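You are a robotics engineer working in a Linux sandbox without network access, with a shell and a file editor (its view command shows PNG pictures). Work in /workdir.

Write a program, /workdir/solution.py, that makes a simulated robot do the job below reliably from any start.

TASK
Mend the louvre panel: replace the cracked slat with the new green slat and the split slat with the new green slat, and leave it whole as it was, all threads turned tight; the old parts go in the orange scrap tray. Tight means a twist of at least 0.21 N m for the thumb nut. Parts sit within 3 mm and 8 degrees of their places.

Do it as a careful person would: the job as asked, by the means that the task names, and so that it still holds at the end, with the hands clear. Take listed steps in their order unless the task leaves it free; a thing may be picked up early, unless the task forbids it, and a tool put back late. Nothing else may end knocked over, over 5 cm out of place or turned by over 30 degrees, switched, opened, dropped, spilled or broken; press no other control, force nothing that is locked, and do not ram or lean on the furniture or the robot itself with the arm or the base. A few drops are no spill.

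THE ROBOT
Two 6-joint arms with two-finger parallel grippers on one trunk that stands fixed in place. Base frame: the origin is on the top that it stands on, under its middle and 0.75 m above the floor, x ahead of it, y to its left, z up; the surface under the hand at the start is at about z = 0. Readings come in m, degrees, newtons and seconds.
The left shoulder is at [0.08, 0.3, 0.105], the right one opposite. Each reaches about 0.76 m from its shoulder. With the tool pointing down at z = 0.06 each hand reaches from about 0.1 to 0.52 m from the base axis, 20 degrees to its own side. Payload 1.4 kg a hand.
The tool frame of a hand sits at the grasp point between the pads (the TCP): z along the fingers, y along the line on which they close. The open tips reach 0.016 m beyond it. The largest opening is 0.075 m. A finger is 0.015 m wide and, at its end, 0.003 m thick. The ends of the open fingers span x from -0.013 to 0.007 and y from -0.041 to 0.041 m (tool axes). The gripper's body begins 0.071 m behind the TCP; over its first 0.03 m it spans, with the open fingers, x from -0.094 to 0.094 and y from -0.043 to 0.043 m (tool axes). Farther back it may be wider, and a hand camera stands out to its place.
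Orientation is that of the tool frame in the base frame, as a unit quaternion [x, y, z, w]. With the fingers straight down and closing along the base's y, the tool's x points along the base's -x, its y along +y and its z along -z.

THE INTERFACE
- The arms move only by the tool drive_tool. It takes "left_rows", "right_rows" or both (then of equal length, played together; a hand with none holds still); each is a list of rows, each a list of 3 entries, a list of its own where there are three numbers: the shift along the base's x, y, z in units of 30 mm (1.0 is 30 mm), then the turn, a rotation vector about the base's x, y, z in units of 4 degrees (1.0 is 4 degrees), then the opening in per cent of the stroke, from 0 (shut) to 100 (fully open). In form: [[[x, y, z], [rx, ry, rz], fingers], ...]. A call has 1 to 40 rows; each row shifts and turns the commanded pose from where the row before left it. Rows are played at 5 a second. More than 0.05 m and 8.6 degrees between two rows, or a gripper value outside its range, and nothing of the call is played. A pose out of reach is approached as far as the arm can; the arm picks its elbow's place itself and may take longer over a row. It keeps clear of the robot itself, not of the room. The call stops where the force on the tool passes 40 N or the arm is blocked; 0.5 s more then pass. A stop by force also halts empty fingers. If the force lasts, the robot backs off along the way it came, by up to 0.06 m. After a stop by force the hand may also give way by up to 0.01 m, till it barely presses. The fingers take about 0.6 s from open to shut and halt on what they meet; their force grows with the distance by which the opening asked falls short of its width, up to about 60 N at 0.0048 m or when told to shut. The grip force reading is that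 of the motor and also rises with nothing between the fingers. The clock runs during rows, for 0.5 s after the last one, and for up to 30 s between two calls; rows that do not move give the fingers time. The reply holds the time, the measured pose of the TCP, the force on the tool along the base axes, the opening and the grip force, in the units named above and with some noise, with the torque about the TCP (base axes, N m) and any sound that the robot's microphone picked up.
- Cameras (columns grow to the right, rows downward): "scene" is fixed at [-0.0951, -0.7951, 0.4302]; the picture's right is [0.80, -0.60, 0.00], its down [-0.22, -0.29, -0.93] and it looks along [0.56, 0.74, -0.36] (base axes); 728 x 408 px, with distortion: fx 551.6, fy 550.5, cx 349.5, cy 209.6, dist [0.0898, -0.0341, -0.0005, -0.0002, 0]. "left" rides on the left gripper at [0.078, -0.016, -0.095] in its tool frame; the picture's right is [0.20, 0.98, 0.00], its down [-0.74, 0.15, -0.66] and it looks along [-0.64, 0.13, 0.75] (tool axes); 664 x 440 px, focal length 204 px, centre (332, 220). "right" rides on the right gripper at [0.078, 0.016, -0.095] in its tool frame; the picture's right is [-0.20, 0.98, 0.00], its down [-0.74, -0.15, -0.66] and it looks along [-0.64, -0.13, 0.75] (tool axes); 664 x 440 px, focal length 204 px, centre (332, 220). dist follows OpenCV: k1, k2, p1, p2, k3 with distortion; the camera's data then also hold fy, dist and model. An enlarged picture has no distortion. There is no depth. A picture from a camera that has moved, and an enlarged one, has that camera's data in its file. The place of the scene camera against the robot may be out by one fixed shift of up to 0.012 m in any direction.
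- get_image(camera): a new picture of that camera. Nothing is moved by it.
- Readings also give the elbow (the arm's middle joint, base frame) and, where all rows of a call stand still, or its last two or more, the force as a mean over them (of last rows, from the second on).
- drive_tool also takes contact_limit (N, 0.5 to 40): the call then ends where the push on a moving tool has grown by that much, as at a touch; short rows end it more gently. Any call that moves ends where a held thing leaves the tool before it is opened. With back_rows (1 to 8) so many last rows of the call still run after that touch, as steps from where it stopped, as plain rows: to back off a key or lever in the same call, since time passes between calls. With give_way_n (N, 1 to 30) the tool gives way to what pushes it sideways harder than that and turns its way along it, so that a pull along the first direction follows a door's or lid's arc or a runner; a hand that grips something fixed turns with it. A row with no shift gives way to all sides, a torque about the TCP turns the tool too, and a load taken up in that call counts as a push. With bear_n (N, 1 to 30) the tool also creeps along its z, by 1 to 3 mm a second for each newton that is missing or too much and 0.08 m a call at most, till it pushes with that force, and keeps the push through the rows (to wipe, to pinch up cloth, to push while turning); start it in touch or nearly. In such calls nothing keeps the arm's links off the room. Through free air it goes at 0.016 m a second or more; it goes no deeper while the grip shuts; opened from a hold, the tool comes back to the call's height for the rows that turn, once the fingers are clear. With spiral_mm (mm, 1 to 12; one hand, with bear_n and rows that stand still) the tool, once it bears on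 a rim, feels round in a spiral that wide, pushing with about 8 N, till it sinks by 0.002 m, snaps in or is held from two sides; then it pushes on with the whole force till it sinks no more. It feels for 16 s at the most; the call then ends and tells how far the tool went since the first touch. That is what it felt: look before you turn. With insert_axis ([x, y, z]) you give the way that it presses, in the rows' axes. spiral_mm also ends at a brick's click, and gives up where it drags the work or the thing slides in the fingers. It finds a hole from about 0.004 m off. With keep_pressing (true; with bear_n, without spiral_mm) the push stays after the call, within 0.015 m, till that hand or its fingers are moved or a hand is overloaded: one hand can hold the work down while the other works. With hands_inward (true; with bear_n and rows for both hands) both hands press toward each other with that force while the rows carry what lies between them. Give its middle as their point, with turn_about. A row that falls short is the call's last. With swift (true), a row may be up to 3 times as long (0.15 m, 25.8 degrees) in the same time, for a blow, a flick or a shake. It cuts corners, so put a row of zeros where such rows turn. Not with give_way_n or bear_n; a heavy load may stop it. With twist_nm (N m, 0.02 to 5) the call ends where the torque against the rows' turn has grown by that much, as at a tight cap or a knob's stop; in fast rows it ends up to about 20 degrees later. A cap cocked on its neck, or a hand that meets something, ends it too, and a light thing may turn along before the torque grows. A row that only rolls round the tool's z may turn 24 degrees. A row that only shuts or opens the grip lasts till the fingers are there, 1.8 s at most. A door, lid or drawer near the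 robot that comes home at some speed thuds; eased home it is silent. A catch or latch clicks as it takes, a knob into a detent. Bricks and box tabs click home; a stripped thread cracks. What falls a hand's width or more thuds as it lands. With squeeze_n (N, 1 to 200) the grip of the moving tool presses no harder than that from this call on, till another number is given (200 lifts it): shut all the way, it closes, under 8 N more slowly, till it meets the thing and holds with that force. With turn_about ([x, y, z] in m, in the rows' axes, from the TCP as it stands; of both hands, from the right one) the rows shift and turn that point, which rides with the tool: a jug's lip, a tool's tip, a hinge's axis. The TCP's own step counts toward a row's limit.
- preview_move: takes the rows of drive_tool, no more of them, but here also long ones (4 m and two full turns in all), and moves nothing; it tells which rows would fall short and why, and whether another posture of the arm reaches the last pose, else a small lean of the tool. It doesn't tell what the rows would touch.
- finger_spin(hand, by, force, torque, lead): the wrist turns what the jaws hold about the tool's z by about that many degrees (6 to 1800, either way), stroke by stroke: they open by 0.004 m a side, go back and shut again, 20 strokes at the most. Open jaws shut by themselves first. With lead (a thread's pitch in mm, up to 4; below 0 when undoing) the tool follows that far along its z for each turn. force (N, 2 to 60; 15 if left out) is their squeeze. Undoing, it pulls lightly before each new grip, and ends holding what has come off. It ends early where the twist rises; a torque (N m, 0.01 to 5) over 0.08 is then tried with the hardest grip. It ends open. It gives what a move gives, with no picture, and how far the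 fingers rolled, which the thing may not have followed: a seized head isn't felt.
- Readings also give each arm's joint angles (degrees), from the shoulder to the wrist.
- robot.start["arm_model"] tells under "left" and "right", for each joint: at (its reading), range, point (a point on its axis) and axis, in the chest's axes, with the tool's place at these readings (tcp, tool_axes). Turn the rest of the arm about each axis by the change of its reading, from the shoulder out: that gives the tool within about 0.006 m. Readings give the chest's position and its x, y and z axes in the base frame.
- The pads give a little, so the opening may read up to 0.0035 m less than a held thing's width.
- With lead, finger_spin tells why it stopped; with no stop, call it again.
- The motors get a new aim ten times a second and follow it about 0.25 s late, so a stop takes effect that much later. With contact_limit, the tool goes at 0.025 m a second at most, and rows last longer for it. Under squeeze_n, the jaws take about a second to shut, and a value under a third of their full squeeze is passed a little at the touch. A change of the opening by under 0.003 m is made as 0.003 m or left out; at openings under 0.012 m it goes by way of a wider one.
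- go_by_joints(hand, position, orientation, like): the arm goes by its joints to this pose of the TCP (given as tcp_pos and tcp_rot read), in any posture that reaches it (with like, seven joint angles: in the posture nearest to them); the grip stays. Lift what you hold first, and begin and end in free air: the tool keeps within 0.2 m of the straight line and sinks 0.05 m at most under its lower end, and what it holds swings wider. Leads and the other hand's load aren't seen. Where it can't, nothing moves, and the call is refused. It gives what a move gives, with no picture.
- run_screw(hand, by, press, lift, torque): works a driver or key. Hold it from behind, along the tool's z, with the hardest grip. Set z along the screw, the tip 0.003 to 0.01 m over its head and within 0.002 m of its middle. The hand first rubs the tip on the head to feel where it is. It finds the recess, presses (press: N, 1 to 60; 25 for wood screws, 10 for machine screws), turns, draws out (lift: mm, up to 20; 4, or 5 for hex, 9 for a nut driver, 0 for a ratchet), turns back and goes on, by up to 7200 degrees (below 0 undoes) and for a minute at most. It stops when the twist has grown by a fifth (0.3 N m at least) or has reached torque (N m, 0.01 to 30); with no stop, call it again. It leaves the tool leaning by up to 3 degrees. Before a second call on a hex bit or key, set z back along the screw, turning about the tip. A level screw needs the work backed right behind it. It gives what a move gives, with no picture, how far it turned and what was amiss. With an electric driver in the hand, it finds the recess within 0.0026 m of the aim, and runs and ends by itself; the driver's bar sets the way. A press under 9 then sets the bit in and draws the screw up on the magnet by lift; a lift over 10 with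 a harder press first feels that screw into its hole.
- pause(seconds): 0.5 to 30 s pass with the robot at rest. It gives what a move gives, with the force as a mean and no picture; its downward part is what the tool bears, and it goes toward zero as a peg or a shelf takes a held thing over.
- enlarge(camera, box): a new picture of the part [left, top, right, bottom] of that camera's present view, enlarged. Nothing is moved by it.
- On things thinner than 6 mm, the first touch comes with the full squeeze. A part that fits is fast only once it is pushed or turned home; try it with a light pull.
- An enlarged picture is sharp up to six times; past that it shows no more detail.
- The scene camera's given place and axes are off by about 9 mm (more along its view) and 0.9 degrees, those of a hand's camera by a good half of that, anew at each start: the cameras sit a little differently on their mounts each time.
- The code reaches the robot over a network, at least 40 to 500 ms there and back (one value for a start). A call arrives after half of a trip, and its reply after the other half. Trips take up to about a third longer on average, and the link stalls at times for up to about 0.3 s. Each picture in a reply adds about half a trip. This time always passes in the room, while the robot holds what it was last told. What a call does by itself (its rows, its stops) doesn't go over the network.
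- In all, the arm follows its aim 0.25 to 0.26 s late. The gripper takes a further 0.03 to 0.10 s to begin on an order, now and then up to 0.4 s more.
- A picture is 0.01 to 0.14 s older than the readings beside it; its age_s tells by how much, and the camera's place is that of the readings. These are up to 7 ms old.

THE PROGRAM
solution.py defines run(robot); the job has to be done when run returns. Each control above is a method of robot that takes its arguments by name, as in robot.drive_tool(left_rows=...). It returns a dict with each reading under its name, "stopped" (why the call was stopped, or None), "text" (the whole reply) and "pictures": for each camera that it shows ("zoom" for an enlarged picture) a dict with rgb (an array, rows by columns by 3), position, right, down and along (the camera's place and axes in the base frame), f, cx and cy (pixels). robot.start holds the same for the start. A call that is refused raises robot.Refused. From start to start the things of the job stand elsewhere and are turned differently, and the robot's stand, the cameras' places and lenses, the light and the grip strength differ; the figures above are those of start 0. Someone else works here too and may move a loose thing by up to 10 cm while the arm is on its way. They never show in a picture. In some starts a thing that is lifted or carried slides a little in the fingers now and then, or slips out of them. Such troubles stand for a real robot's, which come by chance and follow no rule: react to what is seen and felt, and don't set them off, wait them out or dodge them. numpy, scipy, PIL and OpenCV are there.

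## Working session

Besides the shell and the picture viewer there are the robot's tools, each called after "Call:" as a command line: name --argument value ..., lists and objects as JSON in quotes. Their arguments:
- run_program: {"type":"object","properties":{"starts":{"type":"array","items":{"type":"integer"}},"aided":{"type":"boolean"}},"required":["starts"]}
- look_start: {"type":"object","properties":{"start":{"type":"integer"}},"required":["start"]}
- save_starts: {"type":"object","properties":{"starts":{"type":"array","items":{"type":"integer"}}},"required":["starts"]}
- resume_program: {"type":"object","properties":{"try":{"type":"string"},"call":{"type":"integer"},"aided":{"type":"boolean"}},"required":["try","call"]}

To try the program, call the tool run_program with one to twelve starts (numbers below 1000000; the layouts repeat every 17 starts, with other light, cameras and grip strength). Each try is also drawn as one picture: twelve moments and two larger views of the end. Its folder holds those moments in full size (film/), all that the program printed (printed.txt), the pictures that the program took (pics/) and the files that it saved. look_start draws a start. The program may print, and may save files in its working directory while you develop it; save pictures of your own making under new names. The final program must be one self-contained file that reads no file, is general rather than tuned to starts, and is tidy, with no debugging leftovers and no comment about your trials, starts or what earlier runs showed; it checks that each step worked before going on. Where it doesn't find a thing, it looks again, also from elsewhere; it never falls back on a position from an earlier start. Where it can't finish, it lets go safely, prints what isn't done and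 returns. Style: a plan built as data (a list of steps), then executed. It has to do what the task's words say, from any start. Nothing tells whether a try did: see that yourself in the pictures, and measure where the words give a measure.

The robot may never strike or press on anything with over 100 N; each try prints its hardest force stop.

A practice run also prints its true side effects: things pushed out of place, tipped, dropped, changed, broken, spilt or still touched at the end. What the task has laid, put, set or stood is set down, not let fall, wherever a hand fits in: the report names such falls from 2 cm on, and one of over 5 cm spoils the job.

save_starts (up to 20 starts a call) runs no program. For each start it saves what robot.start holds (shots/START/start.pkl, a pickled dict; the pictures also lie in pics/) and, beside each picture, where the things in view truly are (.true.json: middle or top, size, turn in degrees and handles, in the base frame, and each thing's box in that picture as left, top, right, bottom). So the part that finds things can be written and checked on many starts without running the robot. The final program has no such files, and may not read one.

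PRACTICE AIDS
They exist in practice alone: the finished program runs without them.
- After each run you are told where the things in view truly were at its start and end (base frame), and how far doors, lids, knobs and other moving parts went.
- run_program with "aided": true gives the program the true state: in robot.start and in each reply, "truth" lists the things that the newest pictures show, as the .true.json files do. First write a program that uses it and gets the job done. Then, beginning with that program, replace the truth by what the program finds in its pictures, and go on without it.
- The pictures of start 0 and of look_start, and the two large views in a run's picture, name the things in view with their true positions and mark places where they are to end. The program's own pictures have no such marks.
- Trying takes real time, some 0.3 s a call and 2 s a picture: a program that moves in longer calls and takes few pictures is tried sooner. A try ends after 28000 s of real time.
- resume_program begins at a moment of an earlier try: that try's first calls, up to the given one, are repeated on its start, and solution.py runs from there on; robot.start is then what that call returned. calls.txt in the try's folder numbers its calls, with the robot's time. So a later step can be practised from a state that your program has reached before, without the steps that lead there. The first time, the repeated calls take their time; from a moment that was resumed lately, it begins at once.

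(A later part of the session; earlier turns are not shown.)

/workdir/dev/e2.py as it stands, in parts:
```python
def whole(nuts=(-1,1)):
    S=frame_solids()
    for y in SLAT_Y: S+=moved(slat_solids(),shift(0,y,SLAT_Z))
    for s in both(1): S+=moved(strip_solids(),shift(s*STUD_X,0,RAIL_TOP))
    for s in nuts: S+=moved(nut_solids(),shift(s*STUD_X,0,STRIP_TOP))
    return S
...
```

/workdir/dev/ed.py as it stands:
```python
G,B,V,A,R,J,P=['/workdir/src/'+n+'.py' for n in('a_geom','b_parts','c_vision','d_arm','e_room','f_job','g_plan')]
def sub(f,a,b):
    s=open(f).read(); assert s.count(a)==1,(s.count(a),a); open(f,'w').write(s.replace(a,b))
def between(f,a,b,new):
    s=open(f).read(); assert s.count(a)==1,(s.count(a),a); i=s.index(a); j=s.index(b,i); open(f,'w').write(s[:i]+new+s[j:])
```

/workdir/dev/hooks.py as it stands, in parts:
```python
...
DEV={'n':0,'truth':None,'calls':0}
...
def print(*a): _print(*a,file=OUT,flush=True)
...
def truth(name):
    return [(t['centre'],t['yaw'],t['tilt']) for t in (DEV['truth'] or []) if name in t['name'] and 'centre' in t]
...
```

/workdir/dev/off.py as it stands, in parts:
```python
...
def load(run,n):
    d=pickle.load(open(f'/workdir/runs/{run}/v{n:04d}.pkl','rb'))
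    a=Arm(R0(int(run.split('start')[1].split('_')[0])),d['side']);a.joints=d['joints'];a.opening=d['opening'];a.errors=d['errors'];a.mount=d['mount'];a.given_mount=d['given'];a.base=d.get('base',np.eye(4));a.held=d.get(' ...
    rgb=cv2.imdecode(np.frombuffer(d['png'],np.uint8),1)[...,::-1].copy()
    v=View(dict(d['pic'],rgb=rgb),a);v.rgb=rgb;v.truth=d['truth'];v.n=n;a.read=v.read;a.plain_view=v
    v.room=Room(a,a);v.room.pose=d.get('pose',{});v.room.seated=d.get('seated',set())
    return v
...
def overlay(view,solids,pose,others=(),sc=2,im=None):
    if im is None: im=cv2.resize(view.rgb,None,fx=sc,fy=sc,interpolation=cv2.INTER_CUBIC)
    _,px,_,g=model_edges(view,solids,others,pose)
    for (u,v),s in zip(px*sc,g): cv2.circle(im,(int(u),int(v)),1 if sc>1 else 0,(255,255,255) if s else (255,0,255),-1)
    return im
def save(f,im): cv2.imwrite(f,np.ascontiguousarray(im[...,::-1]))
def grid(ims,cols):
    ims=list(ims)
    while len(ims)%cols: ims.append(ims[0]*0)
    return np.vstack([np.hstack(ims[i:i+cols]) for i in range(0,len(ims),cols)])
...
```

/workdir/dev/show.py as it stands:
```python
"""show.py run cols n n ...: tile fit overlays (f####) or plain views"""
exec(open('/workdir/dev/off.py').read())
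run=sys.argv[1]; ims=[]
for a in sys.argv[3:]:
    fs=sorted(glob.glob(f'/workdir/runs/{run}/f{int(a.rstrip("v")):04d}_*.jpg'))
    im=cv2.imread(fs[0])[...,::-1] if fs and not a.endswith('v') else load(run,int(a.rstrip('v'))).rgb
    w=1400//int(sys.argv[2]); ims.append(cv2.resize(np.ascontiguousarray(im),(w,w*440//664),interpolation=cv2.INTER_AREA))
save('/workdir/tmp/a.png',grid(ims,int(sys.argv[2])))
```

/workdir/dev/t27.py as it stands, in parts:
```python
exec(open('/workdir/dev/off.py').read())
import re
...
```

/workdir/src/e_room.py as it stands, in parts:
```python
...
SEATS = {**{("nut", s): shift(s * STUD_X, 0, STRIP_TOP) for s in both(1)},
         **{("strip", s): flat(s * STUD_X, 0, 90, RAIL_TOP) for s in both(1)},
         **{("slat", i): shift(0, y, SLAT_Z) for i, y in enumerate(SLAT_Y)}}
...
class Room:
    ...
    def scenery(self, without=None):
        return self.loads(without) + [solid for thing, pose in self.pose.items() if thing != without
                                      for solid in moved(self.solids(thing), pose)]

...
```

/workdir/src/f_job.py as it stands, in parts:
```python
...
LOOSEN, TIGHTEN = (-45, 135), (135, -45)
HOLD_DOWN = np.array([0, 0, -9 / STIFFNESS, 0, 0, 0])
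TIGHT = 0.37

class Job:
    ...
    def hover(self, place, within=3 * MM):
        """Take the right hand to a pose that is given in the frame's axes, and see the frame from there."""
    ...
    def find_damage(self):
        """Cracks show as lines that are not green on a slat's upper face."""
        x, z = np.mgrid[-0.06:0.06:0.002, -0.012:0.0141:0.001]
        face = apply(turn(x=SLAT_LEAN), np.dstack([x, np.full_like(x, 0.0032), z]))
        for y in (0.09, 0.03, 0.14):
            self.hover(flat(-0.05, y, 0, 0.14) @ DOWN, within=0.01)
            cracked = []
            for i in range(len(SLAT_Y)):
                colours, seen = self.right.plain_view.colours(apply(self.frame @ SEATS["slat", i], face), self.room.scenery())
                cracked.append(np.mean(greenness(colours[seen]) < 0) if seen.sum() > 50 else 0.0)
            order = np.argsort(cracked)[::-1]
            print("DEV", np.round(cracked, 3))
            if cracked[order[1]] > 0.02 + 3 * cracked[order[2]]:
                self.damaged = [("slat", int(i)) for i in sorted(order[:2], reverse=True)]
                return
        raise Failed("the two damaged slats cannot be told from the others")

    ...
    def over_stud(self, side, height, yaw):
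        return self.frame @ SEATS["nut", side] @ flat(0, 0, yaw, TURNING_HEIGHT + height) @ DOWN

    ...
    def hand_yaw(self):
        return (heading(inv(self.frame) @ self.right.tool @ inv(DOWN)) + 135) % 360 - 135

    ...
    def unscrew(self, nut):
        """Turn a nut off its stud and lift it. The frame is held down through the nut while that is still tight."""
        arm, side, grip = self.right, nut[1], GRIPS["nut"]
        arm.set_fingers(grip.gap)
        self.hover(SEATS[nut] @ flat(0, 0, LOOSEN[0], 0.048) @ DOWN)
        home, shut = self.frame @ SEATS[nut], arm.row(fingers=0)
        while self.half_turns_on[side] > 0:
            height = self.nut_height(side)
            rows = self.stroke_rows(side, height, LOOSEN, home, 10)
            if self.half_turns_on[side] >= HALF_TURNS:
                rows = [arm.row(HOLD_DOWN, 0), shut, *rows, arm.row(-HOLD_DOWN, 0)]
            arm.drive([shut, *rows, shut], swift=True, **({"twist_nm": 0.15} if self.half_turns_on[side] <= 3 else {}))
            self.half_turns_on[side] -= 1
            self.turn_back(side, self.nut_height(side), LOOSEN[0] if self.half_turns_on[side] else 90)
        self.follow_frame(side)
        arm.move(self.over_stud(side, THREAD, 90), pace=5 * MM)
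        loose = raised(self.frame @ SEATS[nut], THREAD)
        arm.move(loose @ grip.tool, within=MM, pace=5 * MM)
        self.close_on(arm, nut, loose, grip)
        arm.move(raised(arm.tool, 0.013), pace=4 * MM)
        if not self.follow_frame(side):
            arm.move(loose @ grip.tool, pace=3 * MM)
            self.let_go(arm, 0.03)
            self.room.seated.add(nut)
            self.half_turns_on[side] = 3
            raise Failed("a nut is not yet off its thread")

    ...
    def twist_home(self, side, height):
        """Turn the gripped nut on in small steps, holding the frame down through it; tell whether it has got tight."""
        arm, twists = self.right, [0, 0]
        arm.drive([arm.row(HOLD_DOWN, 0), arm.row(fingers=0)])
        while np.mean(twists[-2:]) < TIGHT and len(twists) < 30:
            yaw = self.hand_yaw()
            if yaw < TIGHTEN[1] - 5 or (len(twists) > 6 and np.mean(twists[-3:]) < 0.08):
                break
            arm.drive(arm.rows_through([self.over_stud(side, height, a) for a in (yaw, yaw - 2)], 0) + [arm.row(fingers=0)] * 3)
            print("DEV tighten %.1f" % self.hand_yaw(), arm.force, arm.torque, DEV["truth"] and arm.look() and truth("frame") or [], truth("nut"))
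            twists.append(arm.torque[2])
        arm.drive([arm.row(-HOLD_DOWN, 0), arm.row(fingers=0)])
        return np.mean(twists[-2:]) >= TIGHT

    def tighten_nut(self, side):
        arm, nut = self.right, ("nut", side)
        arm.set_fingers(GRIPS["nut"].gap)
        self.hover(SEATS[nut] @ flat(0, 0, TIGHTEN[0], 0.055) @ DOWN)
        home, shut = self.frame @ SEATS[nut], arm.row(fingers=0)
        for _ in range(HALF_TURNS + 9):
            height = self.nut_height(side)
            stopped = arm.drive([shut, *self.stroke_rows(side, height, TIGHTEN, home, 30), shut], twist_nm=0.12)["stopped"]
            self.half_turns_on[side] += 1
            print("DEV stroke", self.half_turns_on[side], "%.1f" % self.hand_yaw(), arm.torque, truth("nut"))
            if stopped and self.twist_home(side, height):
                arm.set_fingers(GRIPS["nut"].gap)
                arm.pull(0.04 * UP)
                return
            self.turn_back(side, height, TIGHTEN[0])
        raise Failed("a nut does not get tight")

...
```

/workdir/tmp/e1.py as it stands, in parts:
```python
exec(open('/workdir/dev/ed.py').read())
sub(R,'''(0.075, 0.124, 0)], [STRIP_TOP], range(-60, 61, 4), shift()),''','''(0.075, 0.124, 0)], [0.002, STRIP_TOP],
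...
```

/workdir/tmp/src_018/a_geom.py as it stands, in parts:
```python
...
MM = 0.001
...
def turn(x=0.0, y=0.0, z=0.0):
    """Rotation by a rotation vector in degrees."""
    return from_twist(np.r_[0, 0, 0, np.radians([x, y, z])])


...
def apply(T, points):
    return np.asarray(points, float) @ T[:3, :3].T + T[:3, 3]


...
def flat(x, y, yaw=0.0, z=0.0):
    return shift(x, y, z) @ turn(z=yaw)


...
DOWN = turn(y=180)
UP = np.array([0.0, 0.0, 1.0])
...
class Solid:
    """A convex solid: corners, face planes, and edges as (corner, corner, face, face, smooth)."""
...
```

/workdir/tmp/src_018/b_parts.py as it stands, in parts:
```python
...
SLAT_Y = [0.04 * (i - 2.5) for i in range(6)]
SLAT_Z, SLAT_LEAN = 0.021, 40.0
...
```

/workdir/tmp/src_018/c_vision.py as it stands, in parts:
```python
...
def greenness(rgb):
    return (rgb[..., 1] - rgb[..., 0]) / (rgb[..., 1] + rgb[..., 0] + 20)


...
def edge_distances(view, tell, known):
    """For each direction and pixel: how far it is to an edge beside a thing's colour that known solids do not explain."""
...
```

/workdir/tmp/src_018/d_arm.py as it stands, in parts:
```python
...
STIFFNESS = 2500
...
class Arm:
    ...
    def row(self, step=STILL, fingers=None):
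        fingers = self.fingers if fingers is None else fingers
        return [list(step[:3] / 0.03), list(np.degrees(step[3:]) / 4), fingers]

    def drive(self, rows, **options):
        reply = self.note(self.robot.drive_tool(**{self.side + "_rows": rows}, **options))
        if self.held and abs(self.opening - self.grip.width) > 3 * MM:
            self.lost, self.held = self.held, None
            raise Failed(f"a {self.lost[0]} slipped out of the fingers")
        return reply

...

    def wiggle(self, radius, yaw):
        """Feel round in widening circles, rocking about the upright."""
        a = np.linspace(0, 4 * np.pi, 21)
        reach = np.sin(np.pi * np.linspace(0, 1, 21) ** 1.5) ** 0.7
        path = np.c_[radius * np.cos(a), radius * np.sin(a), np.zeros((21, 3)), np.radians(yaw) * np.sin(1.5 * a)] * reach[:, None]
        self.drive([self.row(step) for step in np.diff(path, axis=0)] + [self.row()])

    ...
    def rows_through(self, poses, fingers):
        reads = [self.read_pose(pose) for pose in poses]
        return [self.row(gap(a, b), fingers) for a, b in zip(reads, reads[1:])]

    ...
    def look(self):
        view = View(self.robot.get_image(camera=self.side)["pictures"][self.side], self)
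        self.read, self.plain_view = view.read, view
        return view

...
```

```bash
cd /workdir && cp -r src tmp/src_019 && python3 - <<'E'
exec(open('dev/ed.py').read())
between(J,'        """Cracks show as lines','            order = np.argsort(cracked)','''        """A damaged slat's upper face is cracked and pale: much of it is far less green than the louvres are on the whole."""
        x, z = np.mgrid[-0.06:0.06:0.002, -0.012:0.0141:0.001]
        face = apply(turn(x=SLAT_LEAN), np.dstack([x, np.full_like(x, 0.0032), z]))
        for y in (0.09, 0.03, 0.14):
            self.hover(flat(-0.05, y, 0, 0.14) @ DOWN, within=0.01)
            greens = []
            for i in range(len(SLAT_Y)):
                colours, seen = self.right.plain_view.colours(apply(self.frame @ SEATS["slat", i], face), self.room.scenery())
                greens.append(greenness(colours[seen]))
            sound = np.median(np.concatenate(greens))
            cracked = [np.mean(green < sound / 3) if len(green) > 50 else 0.0 for green in greens]
''')
sub(J,'0.02 + 3 * cracked','0.05 + 3 * cracked')
sub(A,'''    def wiggle(self''','''    def bear_down(self, push):
        """Shut the fingers and press down on what they hold; return the row that takes the push back."""
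        down, count = np.r_[-4 * MM * UP, 0, 0, 0], 0
        self.drive([self.row(fingers=0)])
        while count < 5 and (count < 2 or self.force[2] < push):
            self.drive([self.row(down, 0), self.row(fingers=0)])
            print("DEV bear", self.force, self.torque, self.read[2, 3])
            count += 1
        return self.row(-count * down, 0)

    def wiggle(self''')
sub(J,'''HOLD_DOWN = np.array([0, 0, -9 / STIFFNESS, 0, 0, 0])
TIGHT = 0.37''','''HOLD_DOWN, TIGHT = 7.0, 0.37''')
sub(J,'''                rows = [arm.row(HOLD_DOWN, 0), shut, *rows, arm.row(-HOLD_DOWN, 0)]''','''                rows.insert(3, arm.bear_down(HOLD_DOWN))''')
between(J,'        arm, twists = self.right, [0, 0]','    def tighten_nut','''        arm, twists, tight = self.right, [], False
        release = arm.bear_down(HOLD_DOWN)
        while not tight and len(twists) < 24:
            yaw = self.hand_yaw()
            if yaw < TIGHTEN[1] - 5 or (len(twists) > 4 and np.mean(twists[-3:]) < 0.08):
                break
            arm.drive(arm.rows_through([self.over_stud(side, height, a) for a in (yaw, yaw - 2)], 0) + [arm.row(fingers=0)] * 3)
            print("DEV tighten %.1f" % self.hand_yaw(), arm.force, arm.torque, DEV["truth"] and arm.look() and truth("frame") or [], truth("nut"))
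            twists.append(arm.torque[2])
            tight = sum(twists[-2:]) / 2 > TIGHT or sum(twists[-8:]) / 8 > 0.82 * TIGHT
        arm.drive([release, arm.row(fingers=0)])
        return tight

''')
E
grep -n "TROUBLE\|DROPPED\|=== step\|^> \|DEV gripped\|DEV seek\|DEV set" runs/019_start7/out.txt | sed -n '/step 8 /,$p' | cut -c1-260
```

```text
136:=== step 8 lay the first damaged slat in the tray: call 348, clock 545, real 868
138:> take_out ('slat', 4) #351
141:DEV gripped [1.6 -0.2 -0.8 | -0.01 0.07 0.39] 0.0051
142:> put_away right #366
143:> lay_down right #366
144:DEV set down [1.4 2.2 1.8 | 0.70 -0.23 0.07] [-1.  -0.6  1.9] [ 0.01 -0.14  0.01]
145:> choose_grip left ('slat', 4) #380
147:> pick_up left ('slat', 4) #380
148:> choose_grip left ('slat', 4) #380
151:DEV seek [386, 388] [('0.083 0.65', '[373.9 91.1 5.8 | 34.42 -2.47 -7.77]'), ('0.080 0.65', '[373.8 91.0 6.1 | 34.01 -2.38 -7.80]'), ('0.000 0.00', '[377.9 81.7 7.5 | 49.96 -2.44 -5.23]')]
152:> choose_grip left ('slat', 4) #388
155:DEV seek [386, 391] [('0.078 0.37', '[373.1 90.5 7.9 | 32.13 -1.83 -7.84]'), ('0.000 0.00', '[373.9 91.1 5.8 | 34.42 -2.47 -7.77]')]
156:DEV gripped [0.1 0.4 -2.4 | -0.04 0.24 -0.13] 0.0432
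158:TROUBLE a slat slipped out of the fingers #409
159:> locate ('slat', 4) #412
161:DEV seek [415, 418, 421] [('0.054 0.59', '[361.8 8.4 8.6 | -23.31 3.28 -11.71]'), ('0.003 0.07', '[364.2 21.8 18.8 | 101.05 -11.30 -7.36]'), ('0.000 0.00', '[371.9 92.1 22.0 | 0.00 0.00 -8.16]')]
163:> choose_grip left ('slat', 4) #421
165:> pick_up left ('slat', 4) #421
166:> choose_grip left ('slat', 4) #421
170:DEV seek [424, 429] [('0.051 0.54', '[361.3 5.8 6.1 | 35.83 -4.32 -11.39]'), ('0.051 0.57', '[361.3 5.8 5.9 | 35.74 -4.49 -11.30]'), ('0.046 0.41', '[361.3 6.3 6.7 | 27.49 -2.29 -12.14]')]
171:DEV gripped [0.1 1.4 6.0 | 0.00 -0.00 0.23] 0.0
172:TROUBLE the fingers did not get hold of a slat #442
173:> choose_grip left ('slat', 4) #444
175:> shift_fallen ('slat', 4) #444
176:> choose_grip right ('slat', 4) #444
179:> pick_up left ('slat', 4) #448
180:> choose_grip left ('slat', 4) #448
182:TROUBLE a slat lies where the fingers cannot get at it #448
183:> locate ('slat', 4) #449
186:DEV seek [452, 455, 458] [('0.001 0.05', '[359.4 0.5 22.0 | -67.42 6.12 -12.07]'), ('0.000 0.00', '[362.1 6.2 22.0 | 0.00 0.00 -12.12]'), ('-0.025 0.02', '[341.5 -2.3 36.4 | -84.29 12.50 -7.04]')]
189:DEV seek [463, 466, 469] [('0.002 0.06', '[361.2 -0.2 20.9 | -65.60 7.10 -11.37]'), ('0.000 0.00', '[359.1 -8.8 22.0 | 0.00 0.00 -12.00]')]
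192:DEV seek [472, 475, 478] [('0.000 0.00', '[329.1 -2.8 22.0 | 0.00 0.00 -12.00]'), ('-0.010 0.03', '[339.2 -15.0 35.8 | -65.06 7.55 -12.23]'), ('-0.022 0.00', '[339.7 -5.0 41.3 | 101.95 -4.13 -13.43]')]
195:DEV seek [483, 486, 489] [('0.003 0.04', '[359.2 -0.5 21.4 | -64.27 6.42 -11.76]'), ('0.000 0.00', '[356.1 -8.8 22.0 | 0.00 0.00 -12.00]')]
198:DEV seek [492, 495, 498] [('0.000 0.00', '[314.1 -23.8 22.0 | 0.00 0.00 -76.00]'), ('-0.023 0.29', '[272.7 -88.6 28.8 | -46.08 59.88 -86.81]'), ('-0.032 0.02', '[267.9 -63.6 30.5 | -28.71 25.95 -98.22]')]
201:DEV seek [503, 506, 509] [('0.000 0.00', '[359.1 -8.8 22.0 | 0.00 0.00 -12.00]')]
204:DEV seek [512, 515, 518] [('0.000 0.00', '[329.1 -2.8 22.0 | 0.00 0.00 -12.00]'), ('-0.017 0.02', '[337.9 -9.1 37.6 | 95.62 -4.32 -18.15]'), ('-0.021 0.02', '[350.2 -3.2 28.4 | -51.84 10.95 -7.98]')]
206:DEV seek [523, 526, 529] [('0.030 0.07', '[297.7 -313.7 50.1 | 50.95 -6.45 -11.50]'), ('0.029 0.06', '[295.6 -313.2 49.8 | 50.99 -6.19 -11.59]'), ('0.025 0.05', '[269.7 -307.5 49.9 | 50.24 -9.21 -10.16]')]
209:DEV seek [533, 536, 539] [('0.000 0.00', '[380.1 219.2 22.0 | 0.00 0.00 0.00]'), ('-0.004 0.40', '[334.8 187.0 23.6 | -52.41 -0.87 0.72]'), ('-0.006 0.52', '[335.1 186.9 23.8 | -51.69 0.46 1.36]')]
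214:DEV seek [547, 551, 554] [('0.000 0.00', '[356.1 -5.8 22.0 | 0.00 0.00 -12.00]')]
217:DEV seek [557, 560, 563] [('0.002 0.05', '[361.4 -0.1 24.4 | -66.22 8.35 -10.49]'), ('0.000 0.00', '[326.1 0.2 22.0 | 0.00 0.00 -12.00]'), ('-0.014 0.04', '[339.0 -4.8 34.1 | 92.37 3.91 -16.52]')]
218:TROUBLE a slat is not to be seen #563
219:> locate ('slat', 4) #564
222:DEV seek [567, 570, 573] [('0.000 0.00', '[362.1 6.2 22.0 | 0.00 0.00 -12.12]'), ('-0.001 0.02', '[362.2 1.9 23.1 | -74.27 6.67 -12.11]'), ('-0.008 0.04', '[359.5 0.9 23.5 | -69.59 6.84 -11.77]')]
225:DEV seek [578, 581, 584] [('0.000 0.00', '[359.1 -8.8 22.0 | 0.00 0.00 -12.00]'), ('-0.025 0.05', '[351.8 -6.4 29.1 | 101.23 -7.22 -19.53]')]
228:DEV seek [587, 590, 593] [('0.000 0.03', '[361.4 -0.7 25.4 | -65.35 7.25 -11.38]'), ('0.000 0.00', '[329.1 -2.8 22.0 | 0.00 0.00 -12.00]'), ('-0.006 0.05', '[356.3 -5.8 23.4 | -44.85 8.22 -9.89]')]
231:DEV seek [598, 601, 604] [('0.010 0.04', '[358.0 -0.5 21.0 | -62.92 6.14 -11.92]'), ('0.007 0.11', '[334.7 -19.5 56.9 | 74.07 -8.08 -10.92]'), ('0.000 0.00', '[356.1 -8.8 22.0 | 0.00 0.00 -12.00]')]
233:DEV seek [607, 610, 613] [('0.000 0.00', '[470.1 -110.8 22.0 | 0.00 0.00 80.00]')]
236:DEV seek [618, 621, 624] [('0.005 0.04', '[361.5 -1.5 23.2 | -62.66 6.85 -11.49]'), ('0.000 0.00', '[359.1 -8.8 22.0 | 0.00 0.00 -12.00]'), ('-0.020 0.12', '[353.8 -7.7 20.1 | 81.20 -7.82 -11.12]')]
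239:DEV seek [627, 630, 633] [('0.000 0.00', '[329.1 -2.8 22.0 | 0.00 0.00 -12.00]'), ('-0.020 0.00', '[340.2 -5.3 41.3 | 101.44 -4.62 -12.89]')]
241:DEV seek [638, 641, 644] [('0.024 0.00', '[270.1 -308.9 40.6 | 50.63 -9.06 -10.51]'), ('0.024 0.09', '[298.5 -313.9 50.2 | 51.35 -6.55 -11.53]'), ('0.018 0.05', '[269.1 -307.8 46.2 | 50.57 -12.22 -7.93]')]
244:DEV seek [648, 651, 654] [('0.005 0.57', '[334.6 250.1 29.9 | -57.72 1.64 1.41]'), ('0.000 0.00', '[380.1 216.2 22.0 | 0.00 0.00 0.00]'), ('-0.004 0.00', '[300.4 219.6 64.9 | -51.87 2.20 4.11]')]
249:DEV seek [662, 666, 669] [('0.001 0.00', '[343.9 -13.5 25.8 | 120.30 -12.04 -9.19]'), ('0.000 0.00', '[356.1 -5.8 22.0 | 0.00 0.00 -12.00]')]
252:DEV seek [672, 675, 678] [('0.016 0.02', '[360.6 -5.3 19.3 | -48.45 7.35 -10.64]'), ('0.000 0.07', '[361.9 -0.6 22.8 | -65.43 7.53 -11.10]'), ('0.000 0.00', '[326.1 0.2 22.0 | 0.00 0.00 -12.00]')]
253:TROUBLE a slat is not to be seen #678
254:> locate ('slat', 4) #679
257:DEV seek [682, 685, 688] [('0.000 0.00', '[362.1 6.2 22.0 | 0.00 0.00 -12.12]'), ('-0.002 0.03', '[361.5 0.5 24.4 | -69.25 7.30 -11.44]'), ('-0.015 0.00', '[344.7 -3.1 36.8 | -84.42 13.87 -2.49]')]
260:DEV seek [693, 696, 699] [('0.000 0.00', '[359.1 -8.8 22.0 | 0.00 0.00 -12.00]')]
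263:DEV seek [702, 705, 708] [('0.000 0.00', '[329.1 -2.8 22.0 | 0.00 0.00 -12.00]'), ('-0.000 0.04', '[353.0 -22.6 55.0 | 74.73 -8.50 -10.67]'), ('-0.032 0.03', '[344.9 -12.5 40.5 | 98.15 -14.69 -13.68]')]
265:DEV seek [713, 716, 719] [('0.000 0.00', '[470.1 -110.8 22.0 | 0.00 0.00 80.00]'), ('-0.033 0.42', '[418.5 -144.6 41.1 | 46.90 43.06 61.95]'), ('-0.044 0.08', '[429.8 -147.8 34.8 | 22.72 21.14 71.15]')]
268:DEV seek [722, 725, 728] [('0.000 0.00', '[356.1 -8.8 22.0 | 0.00 0.00 -12.00]')]
271:DEV seek [733, 736, 739] [('0.000 0.00', '[359.1 -8.8 22.0 | 0.00 0.00 -12.00]')]
274:DEV seek [742, 745, 748] [('0.000 0.00', '[329.1 -2.8 22.0 | 0.00 0.00 -12.00]'), ('-0.026 0.05', '[348.7 -4.6 33.1 | 98.44 -7.93 -10.86]')]
276:DEV seek [753, 756, 759] [('0.028 0.04', '[269.7 -307.4 49.9 | 50.70 -7.35 -10.88]'), ('0.021 0.01', '[272.1 -304.5 45.9 | 36.72 -4.08 -12.16]'), ('0.020 0.07', '[296.6 -315.0 40.4 | 50.57 -5.84 -11.80]')]
279:DEV seek [763, 766, 769] [('0.000 0.00', '[380.1 216.2 22.0 | 0.00 0.00 0.00]'), ('-0.010 0.39', '[335.8 186.8 22.1 | -50.08 -3.05 0.34]'), ('-0.010 0.40', '[335.9 186.8 22.1 | -50.06 -3.16 0.27]')]
283:DEV seek [776, 779, 782] [('0.000 0.00', '[356.1 -5.8 22.0 | 0.00 0.00 -12.00]')]
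286:DEV seek [785, 788, 791] [('0.000 0.00', '[326.1 0.2 22.0 | 0.00 0.00 -12.00]'), ('-0.010 0.03', '[339.7 -1.7 34.4 | 102.21 0.75 -16.31]'), ('-0.018 0.01', '[341.2 -5.3 39.6 | -81.18 12.22 -4.87]')]
287:TROUBLE a slat is not to be seen #791
```

```bash
cd /workdir && python3 - <<'E'
exec(open('dev/ed.py').read())
sub(J,'rows.insert(3, arm.bear_down(HOLD_DOWN))','rows.append(arm.bear_down(HOLD_DOWN))')
E
sed -n '156,172p' runs/019_start7/out.txt | cut -c1-220; sed -n '/^#\(39[2-9]\|40[0-9]\|43[0-9]\|44[0-4]\) /p' runs/019_start7/log.txt | cut -c1-170; python3 dev/show.py 019_start7 3 388 415 421 429 452v 458v
```

```text
DEV gripped [0.1 0.4 -2.4 | -0.04 0.24 -0.13] 0.0432
   #409 drive_tool stopped in row 3 (left hand): the held thing left the tool; the commanded pose is now the measured one
TROUBLE a slat slipped out of the fingers #409
> locate ('slat', 4) #412
   fit [414, 417, 420] 3 [336.1 218.7 -1.8 | 1.04 -0.23 0.63] moved [-1.8 0.5 -1.8 | 1.04 -0.24 -0.60] 0.56
DEV seek [415, 418, 421] [('0.054 0.59', '[361.8 8.4 8.6 | -23.31 3.28 -11.71]'), ('0.003 0.07', '[364.2 21.8 18.8 | 101.05 -11.30 -7.36]'), ('0.000 0.00', '[371.9 92.1 22.0 | 0.00 0.00 -8.16]')]
  located ('slat', 4) [361.8 8.4 8.6 | 26.51 -1.98 -12.02] in frame [-16.4 175.9 9.8 | 26.71 1.16 1.56] []
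> choose_grip left ('slat', 4) #421
  grip ('[0.0 10.0 8.4 | -50.00 -0.00 0.00]', 0.052, 0) part [361.8 8.4 8.6 | 26.51 -1.98 -12.02]
> pick_up left ('slat', 4) #421
> choose_grip left ('slat', 4) #421
  grip ('[0.0 10.0 8.4 | -50.00 -0.00 0.00]', 0.052, 0) part [361.8 8.4 8.6 | 26.51 -1.98 -12.02]
   fit [424, 426] 3 [362.1 6.2 5.9 | 28.44 -2.81 -11.92] moved [0.8 -3.0 -1.4 | 2.01 -0.58 0.22] 0.62
   fit [424, 429] 3 [361.3 6.1 6.0 | 29.69 -3.17 -11.77] moved [-0.7 -0.2 0.2 | 1.27 -0.19 0.17] 0.53
DEV seek [424, 429] [('0.051 0.54', '[361.3 5.8 6.1 | 35.83 -4.32 -11.39]'), ('0.051 0.57', '[361.3 5.8 5.9 | 35.74 -4.49 -11.30]'), ('0.046 0.41', '[361.3 6.3 6.7 | 27.49 -2.29 -12.14]')]
DEV gripped [0.1 1.4 6.0 | 0.00 -0.00 0.23] 0.0
TROUBLE the fingers did not get hold of a slat #442
#392 t=612.2 left n=2 {} pos [368.6  87.   49.9] F [-1.9, 1.1, -0.9] T [0.02, -0.02, -0.02] open 60.3 grip 0 
#393 t=613.2 left n=2 {} pos [368.1  86.2  48.5] F [0.1, -0.4, 0.2] T [0.04, 0.01, -0.04] open 60.3 grip 0 
#394 t=614.5 left n=3 {} pos [367.7  86.4  44.8] F [0.8, 1.2, 0.5] T [0.01, 0.01, -0.03] open 60.3 grip 0 
#395 t=615.8 left n=3 {} pos [367.1  86.   39. ] F [-0.2, 0.8, 0.9] T [0.02, 0.0, -0.03] open 60.3 grip 0 
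#396 t=617.1 left n=3 {} pos [367.2  86.3  33.3] F [-0.9, 0.1, 0.3] T [0.0, 0.04, 0.03] open 60.3 grip 0 
#397 t=618.3 left n=3 {} pos [366.2  86.8  27.8] F [-1.1, 0.3, 0.6] T [0.03, 0.01, -0.01] open 60.3 grip 0 
#398 t=619.6 left n=3 {} pos [367.8  86.4  23.7] F [-0.9, -0.2, 0.5] T [0.0, 0.01, 0.02] open 60.3 grip 0 
#399 t=620.7 left n=2 {} pos [367.   86.9  21.1] F [-1.2, 0.1, 0.2] T [0.0, 0.03, 0.01] open 60.3 grip 0 
#400 t=621.7 left n=2 {} pos [367.5  86.8  21. ] F [-0.8, 0.0, 0.9] T [0.01, 0.06, -0.03] open 60.3 grip 0 
#401 t=622.8 left n=2 {} pos [367.8  86.6  19.4] F [-1.6, 1.3, -0.3] T [0.0, -0.01, 0.0] open 60.3 grip 0 
#402 t=623.9 left n=2 {} pos [368.1  86.9  17.2] F [2.1, -1.4, -0.3] T [0.03, 0.01, 0.0] open 60.3 grip 0 
#403 t=625.0 left n=2 {} pos [367.9  86.6  16.9] F [0.0, -0.5, 1.6] T [0.05, -0.03, 0.02] open 60.3 grip 0 
#404 t=626.0 left n=2 {} pos [368.2  86.9  16.8] F [-0.7, -1.4, 1.6] T [0.07, -0.02, 0.01] open 60.3 grip 0 
#405 t=627.1 left n=2 {} pos [367.8  86.5  16.8] F [0.7, -0.4, 3.8] T [0.06, 0.05, -0.02] open 60.3 grip 0 
#406 t=628.0 left n=1 {} pos [367.7  86.4  16.9] F [1.9, -0.4, 1.8] T [0.1, 0.03, 0.0] open 60.3 grip 0 
#407 t=629.8 left n=2 {} pos [367.1  87.5  16.6] F [-0.9, 0.2, 1.0] T [0.05, -0.01, 0.01] open 43.2 grip 50 
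#408 t=632.6 left n=11 {'contact_limit': 9.0} pos [366.5  88.4  48.4] F [-0.8, 0.1, -0.2] T [-0.03, -0.03, 0.02] open 43.2 grip 50 
#409 t=634.4 left n=3 {} pos [366.5  88.2  99.1] F [-1.1, 0.0, 0.0] T [0.0, 0.01, -0.03] open 0.0 grip 39 stopped in row 3 (left hand): the held thing left the tool; the 
#430 t=662.9 left n=2 {} pos [358.4  18.8  44.5] F [1.7, -0.5, -0.4] T [-0.02, -0.02, 0.03] open 51.9 grip 0 
#431 t=664.0 left n=2 {} pos [359.3  15.6  47. ] F [-0.2, 0.3, -0.7] T [-0.03, -0.03, 0.02] open 51.9 grip 0 
#432 t=665.3 left n=3 {} pos [358.3  15.   41.1] F [0.9, 0.0, 0.1] T [0.01, 0.01, -0.04] open 51.9 grip 0 
#433 t=666.5 left n=3 {} pos [357.9  12.1  38.1] F [-0.4, 1.0, 0.3] T [0.02, -0.01, -0.03] open 51.9 grip 0 
#434 t=667.8 left n=3 {} pos [357.1  10.5  32.5] F [0.5, 0.4, 0.3] T [0.03, 0.03, 0.0] open 51.9 grip 0 
#435 t=669.0 left n=3 {} pos [358.3   9.   29.2] F [-0.4, 0.1, 0.1] T [0.03, 0.0, -0.01] open 51.9 grip 0 
#436 t=670.3 left n=3 {} pos [357.5   8.6  26.8] F [0.1, 1.2, 4.5] T [0.07, -0.11, 0.0] open 51.9 grip 0 
#437 t=671.2 left n=1 {} pos [357.9   9.   26.8] F [-1.8, 0.4, -0.1] T [0.01, -0.04, 0.01] open 51.9 grip 0 
#438 t=672.3 left n=2 {} pos [357.4   8.5  26.8] F [-0.1, 1.2, 1.8] T [0.02, -0.03, -0.01] open 51.9 grip 0 
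#439 t=673.4 left n=2 {} pos [357.4   8.4  26.8] F [-0.3, 0.6, 1.7] T [0.08, -0.05, 0.0] open 51.9 grip 0 
#440 t=674.4 left n=2 {} pos [357.3   8.2  26.8] F [2.1, 1.4, 4.3] T [0.1, -0.04, 0.0] open 51.9 grip 0 
#441 t=675.3 left n=1 {} pos [357.3   8.3  26.9] F [1.8, 0.6, 3.1] T [0.09, -0.01, -0.01] open 51.9 grip 0 
#442 t=676.6 left n=2 {} pos [356.2  10.2  22.4] F [-1.3, 2.3, 1.1] T [-0.01, -0.02, -0.01] open 0.0 grip 39 
#443 t=677.9 left n=2 {} pos [356.4   9.4  21.6] F [-0.1, 0.5, 0.5] T [0.04, -0.01, 0.0] open 11.1 grip 0 
#444 t=680.7 left n=11 {'contact_limit': 9.0} pos [357.9  19.5  52. ] F [-0.1, -0.1, -0.2] T [0.02, -0.03, -0.03] open 11.1 grip 0 
```

View /workdir/tmp/a.png

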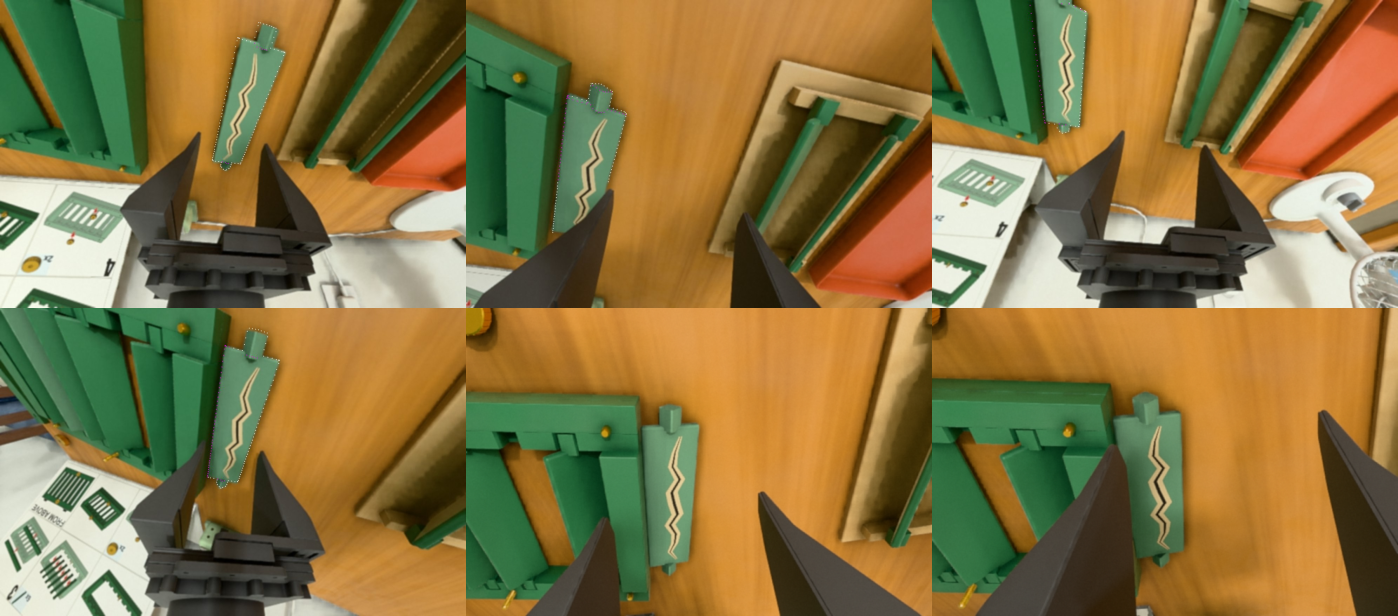

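```bash
cd /workdir && for f in runs/0*/out.txt; do awk -v f=$f '/^=== step/{s=$0} /DEV gripped/{g=$NF} /^DROPPED/{d=NR} /left the tool/{l=$0} /^TROUBLE.*slipped/{ if (NR-d>3) print f, substr(s,5,45), "grip",g, $NF, substr(l,1,60)}' $f; done; ls -d runs/0*/out.txt | wc -l; ls runs/019_start7 | grep -v '^[vfs][0-9]' | head -30
```

```text
runs/017_start39/out.txt step 14 put on the far nut: call 843, clock 1 grip 0.0262 #868    #868 drive_tool stopped in row 3 (right hand): the held t
runs/017_start40/out.txt step 6 take off the near strip: call 234, clo grip 0.0281 #251    #251 drive_tool stopped in row 7 (right hand): the held t
runs/017_start42/out.txt step 13 put on the near strip: call 764, cloc grip 0.0282 #793 
runs/017_start43/out.txt step 9 put in the first new slat: call 387, c grip 0.0433 #555    #555 drive_tool stopped in row 9 (left hand): the held th
runs/019_start37/out.txt step 4 take off the near nut: call 54, clock  grip 0.0264 #125    #125 drive_tool stopped in row 4 (right hand): the held t
runs/019_start42/out.txt step 7 take off the far strip: call 270, cloc grip 0.0279 #287    #287 drive_tool stopped in row 7 (right hand): the held t
runs/019_start48/out.txt step 7 take off the far strip: call 295, cloc grip 0.0283 #313    #313 drive_tool stopped in row 5 (right hand): the held t
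runs/019_start48/out.txt step 14 put on the near strip: call 693, cloc grip 0.0283 #712    #712 drive_tool stopped in row 9 (right hand): the held t
runs/019_start7/out.txt step 8 lay the first damaged slat in the tray grip 0.0432 #409    #409 drive_tool stopped in row 3 (left hand): the held th
52
calls.txt
film
film.png
log.txt
out.txt
pics
printed.txt
solution.py
state_0000.pkl
state_0025.pkl
state_0027.pkl
state_0048.pkl
state_0056.pkl
state_0147.pkl
state_0277.pkl
state_0312.pkl
state_0348.pkl
```

```bash
cd /workdir && sed -n '183,190p' runs/019_start7/out.txt | cut -c1-200; cat > dev/t28.py <<'E'
exec(open('/workdir/dev/off.py').read())
run=sys.argv[1]; n=int(sys.argv[2])
ns,so,tell,guesses,spread,ot,pose=pickle.load(open(f'runs/{run}/s{n:04d}.pkl','rb'))
mk=lambda L:[Solid(**d) for d in L]
so,ot=mk(so),mk(ot); views=[load(run,k) for k in ns]; tell=globals()[tell]
print([(t['name'],t['centre'],t['yaw'],t['tilt']) for t in views[0].truth or [] if 'centre' in t and any(k in t['name'] for k in('cracked','split','frame','nut'))])
ims=[]
for v in views:
    m=edge_distances(v,tell,ot).min(0); im=v.rgb.copy(); im[m<0.5]=(255,0,0)
    ims.append(overlay(v,so,pose,ot,1,im))
save('tmp/a.png',grid(ims,2))
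E
python3 dev/t28.py 019_start7 458
```

```text
> locate ('slat', 4) #449
   fit [451, 454, 457] 41 [338.7 -164.9 -0.1 | -0.06 -0.09 -12.91] moved [2.5 2.2 -0.1 | -0.05 -0.10 0.90] 0.09
   fit [451, 454, 457] 3 [337.2 217.9 0.8 | 0.77 0.03 0.89] moved [1.1 -0.9 0.8 | 0.77 0.03 0.27] 0.55
DEV seek [452, 455, 458] [('0.001 0.05', '[359.4 0.5 22.0 | -67.42 6.12 -12.07]'), ('0.000 0.00', '[362.1 6.2 22.0 | 0.00 0.00 -12.12]'), ('-0.025 0.02', '[341.5 -2.3 36.4 | -84.29 12.50 -7.04]')]
   fit [462, 465, 468] 41 [338.2 -166.4 -0.1 | -0.04 -0.05 -12.87] moved [2.3 0.6 -0.1 | -0.04 -0.06 0.95] 0.09
   fit [462, 465, 468] 3 [337.3 218.8 -2.0 | 0.38 -0.07 1.22] moved [0.1 0.9 -2.0 | 0.38 -0.07 0.33] 0.28
DEV seek [463, 466, 469] [('0.002 0.06', '[361.2 -0.2 20.9 | -65.60 7.10 -11.37]'), ('0.000 0.00', '[359.1 -8.8 22.0 | 0.00 0.00 -12.00]')]
   fit [471, 474, 477] 41 [338.0 -165.7 0.5 | 0.05 -0.08 -12.93] moved [2.0 1.2 0.5 | 0.06 -0.07 0.89] 0.08
[('green louvre frame', [0.332, -0.187, 0.025], -103.0, 0), ('thumb nut', [0.19, -0.101, 0.007], 75.0, 0), ('thumb nut', [0.446, -0.422, 0.007], 74.0, 0), ('cracked slat', [0.351, -0.015, 0.008], 77.0, 143), ('split slat', [0.314, -0.244, 0.021], -103.0, 0)]
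```

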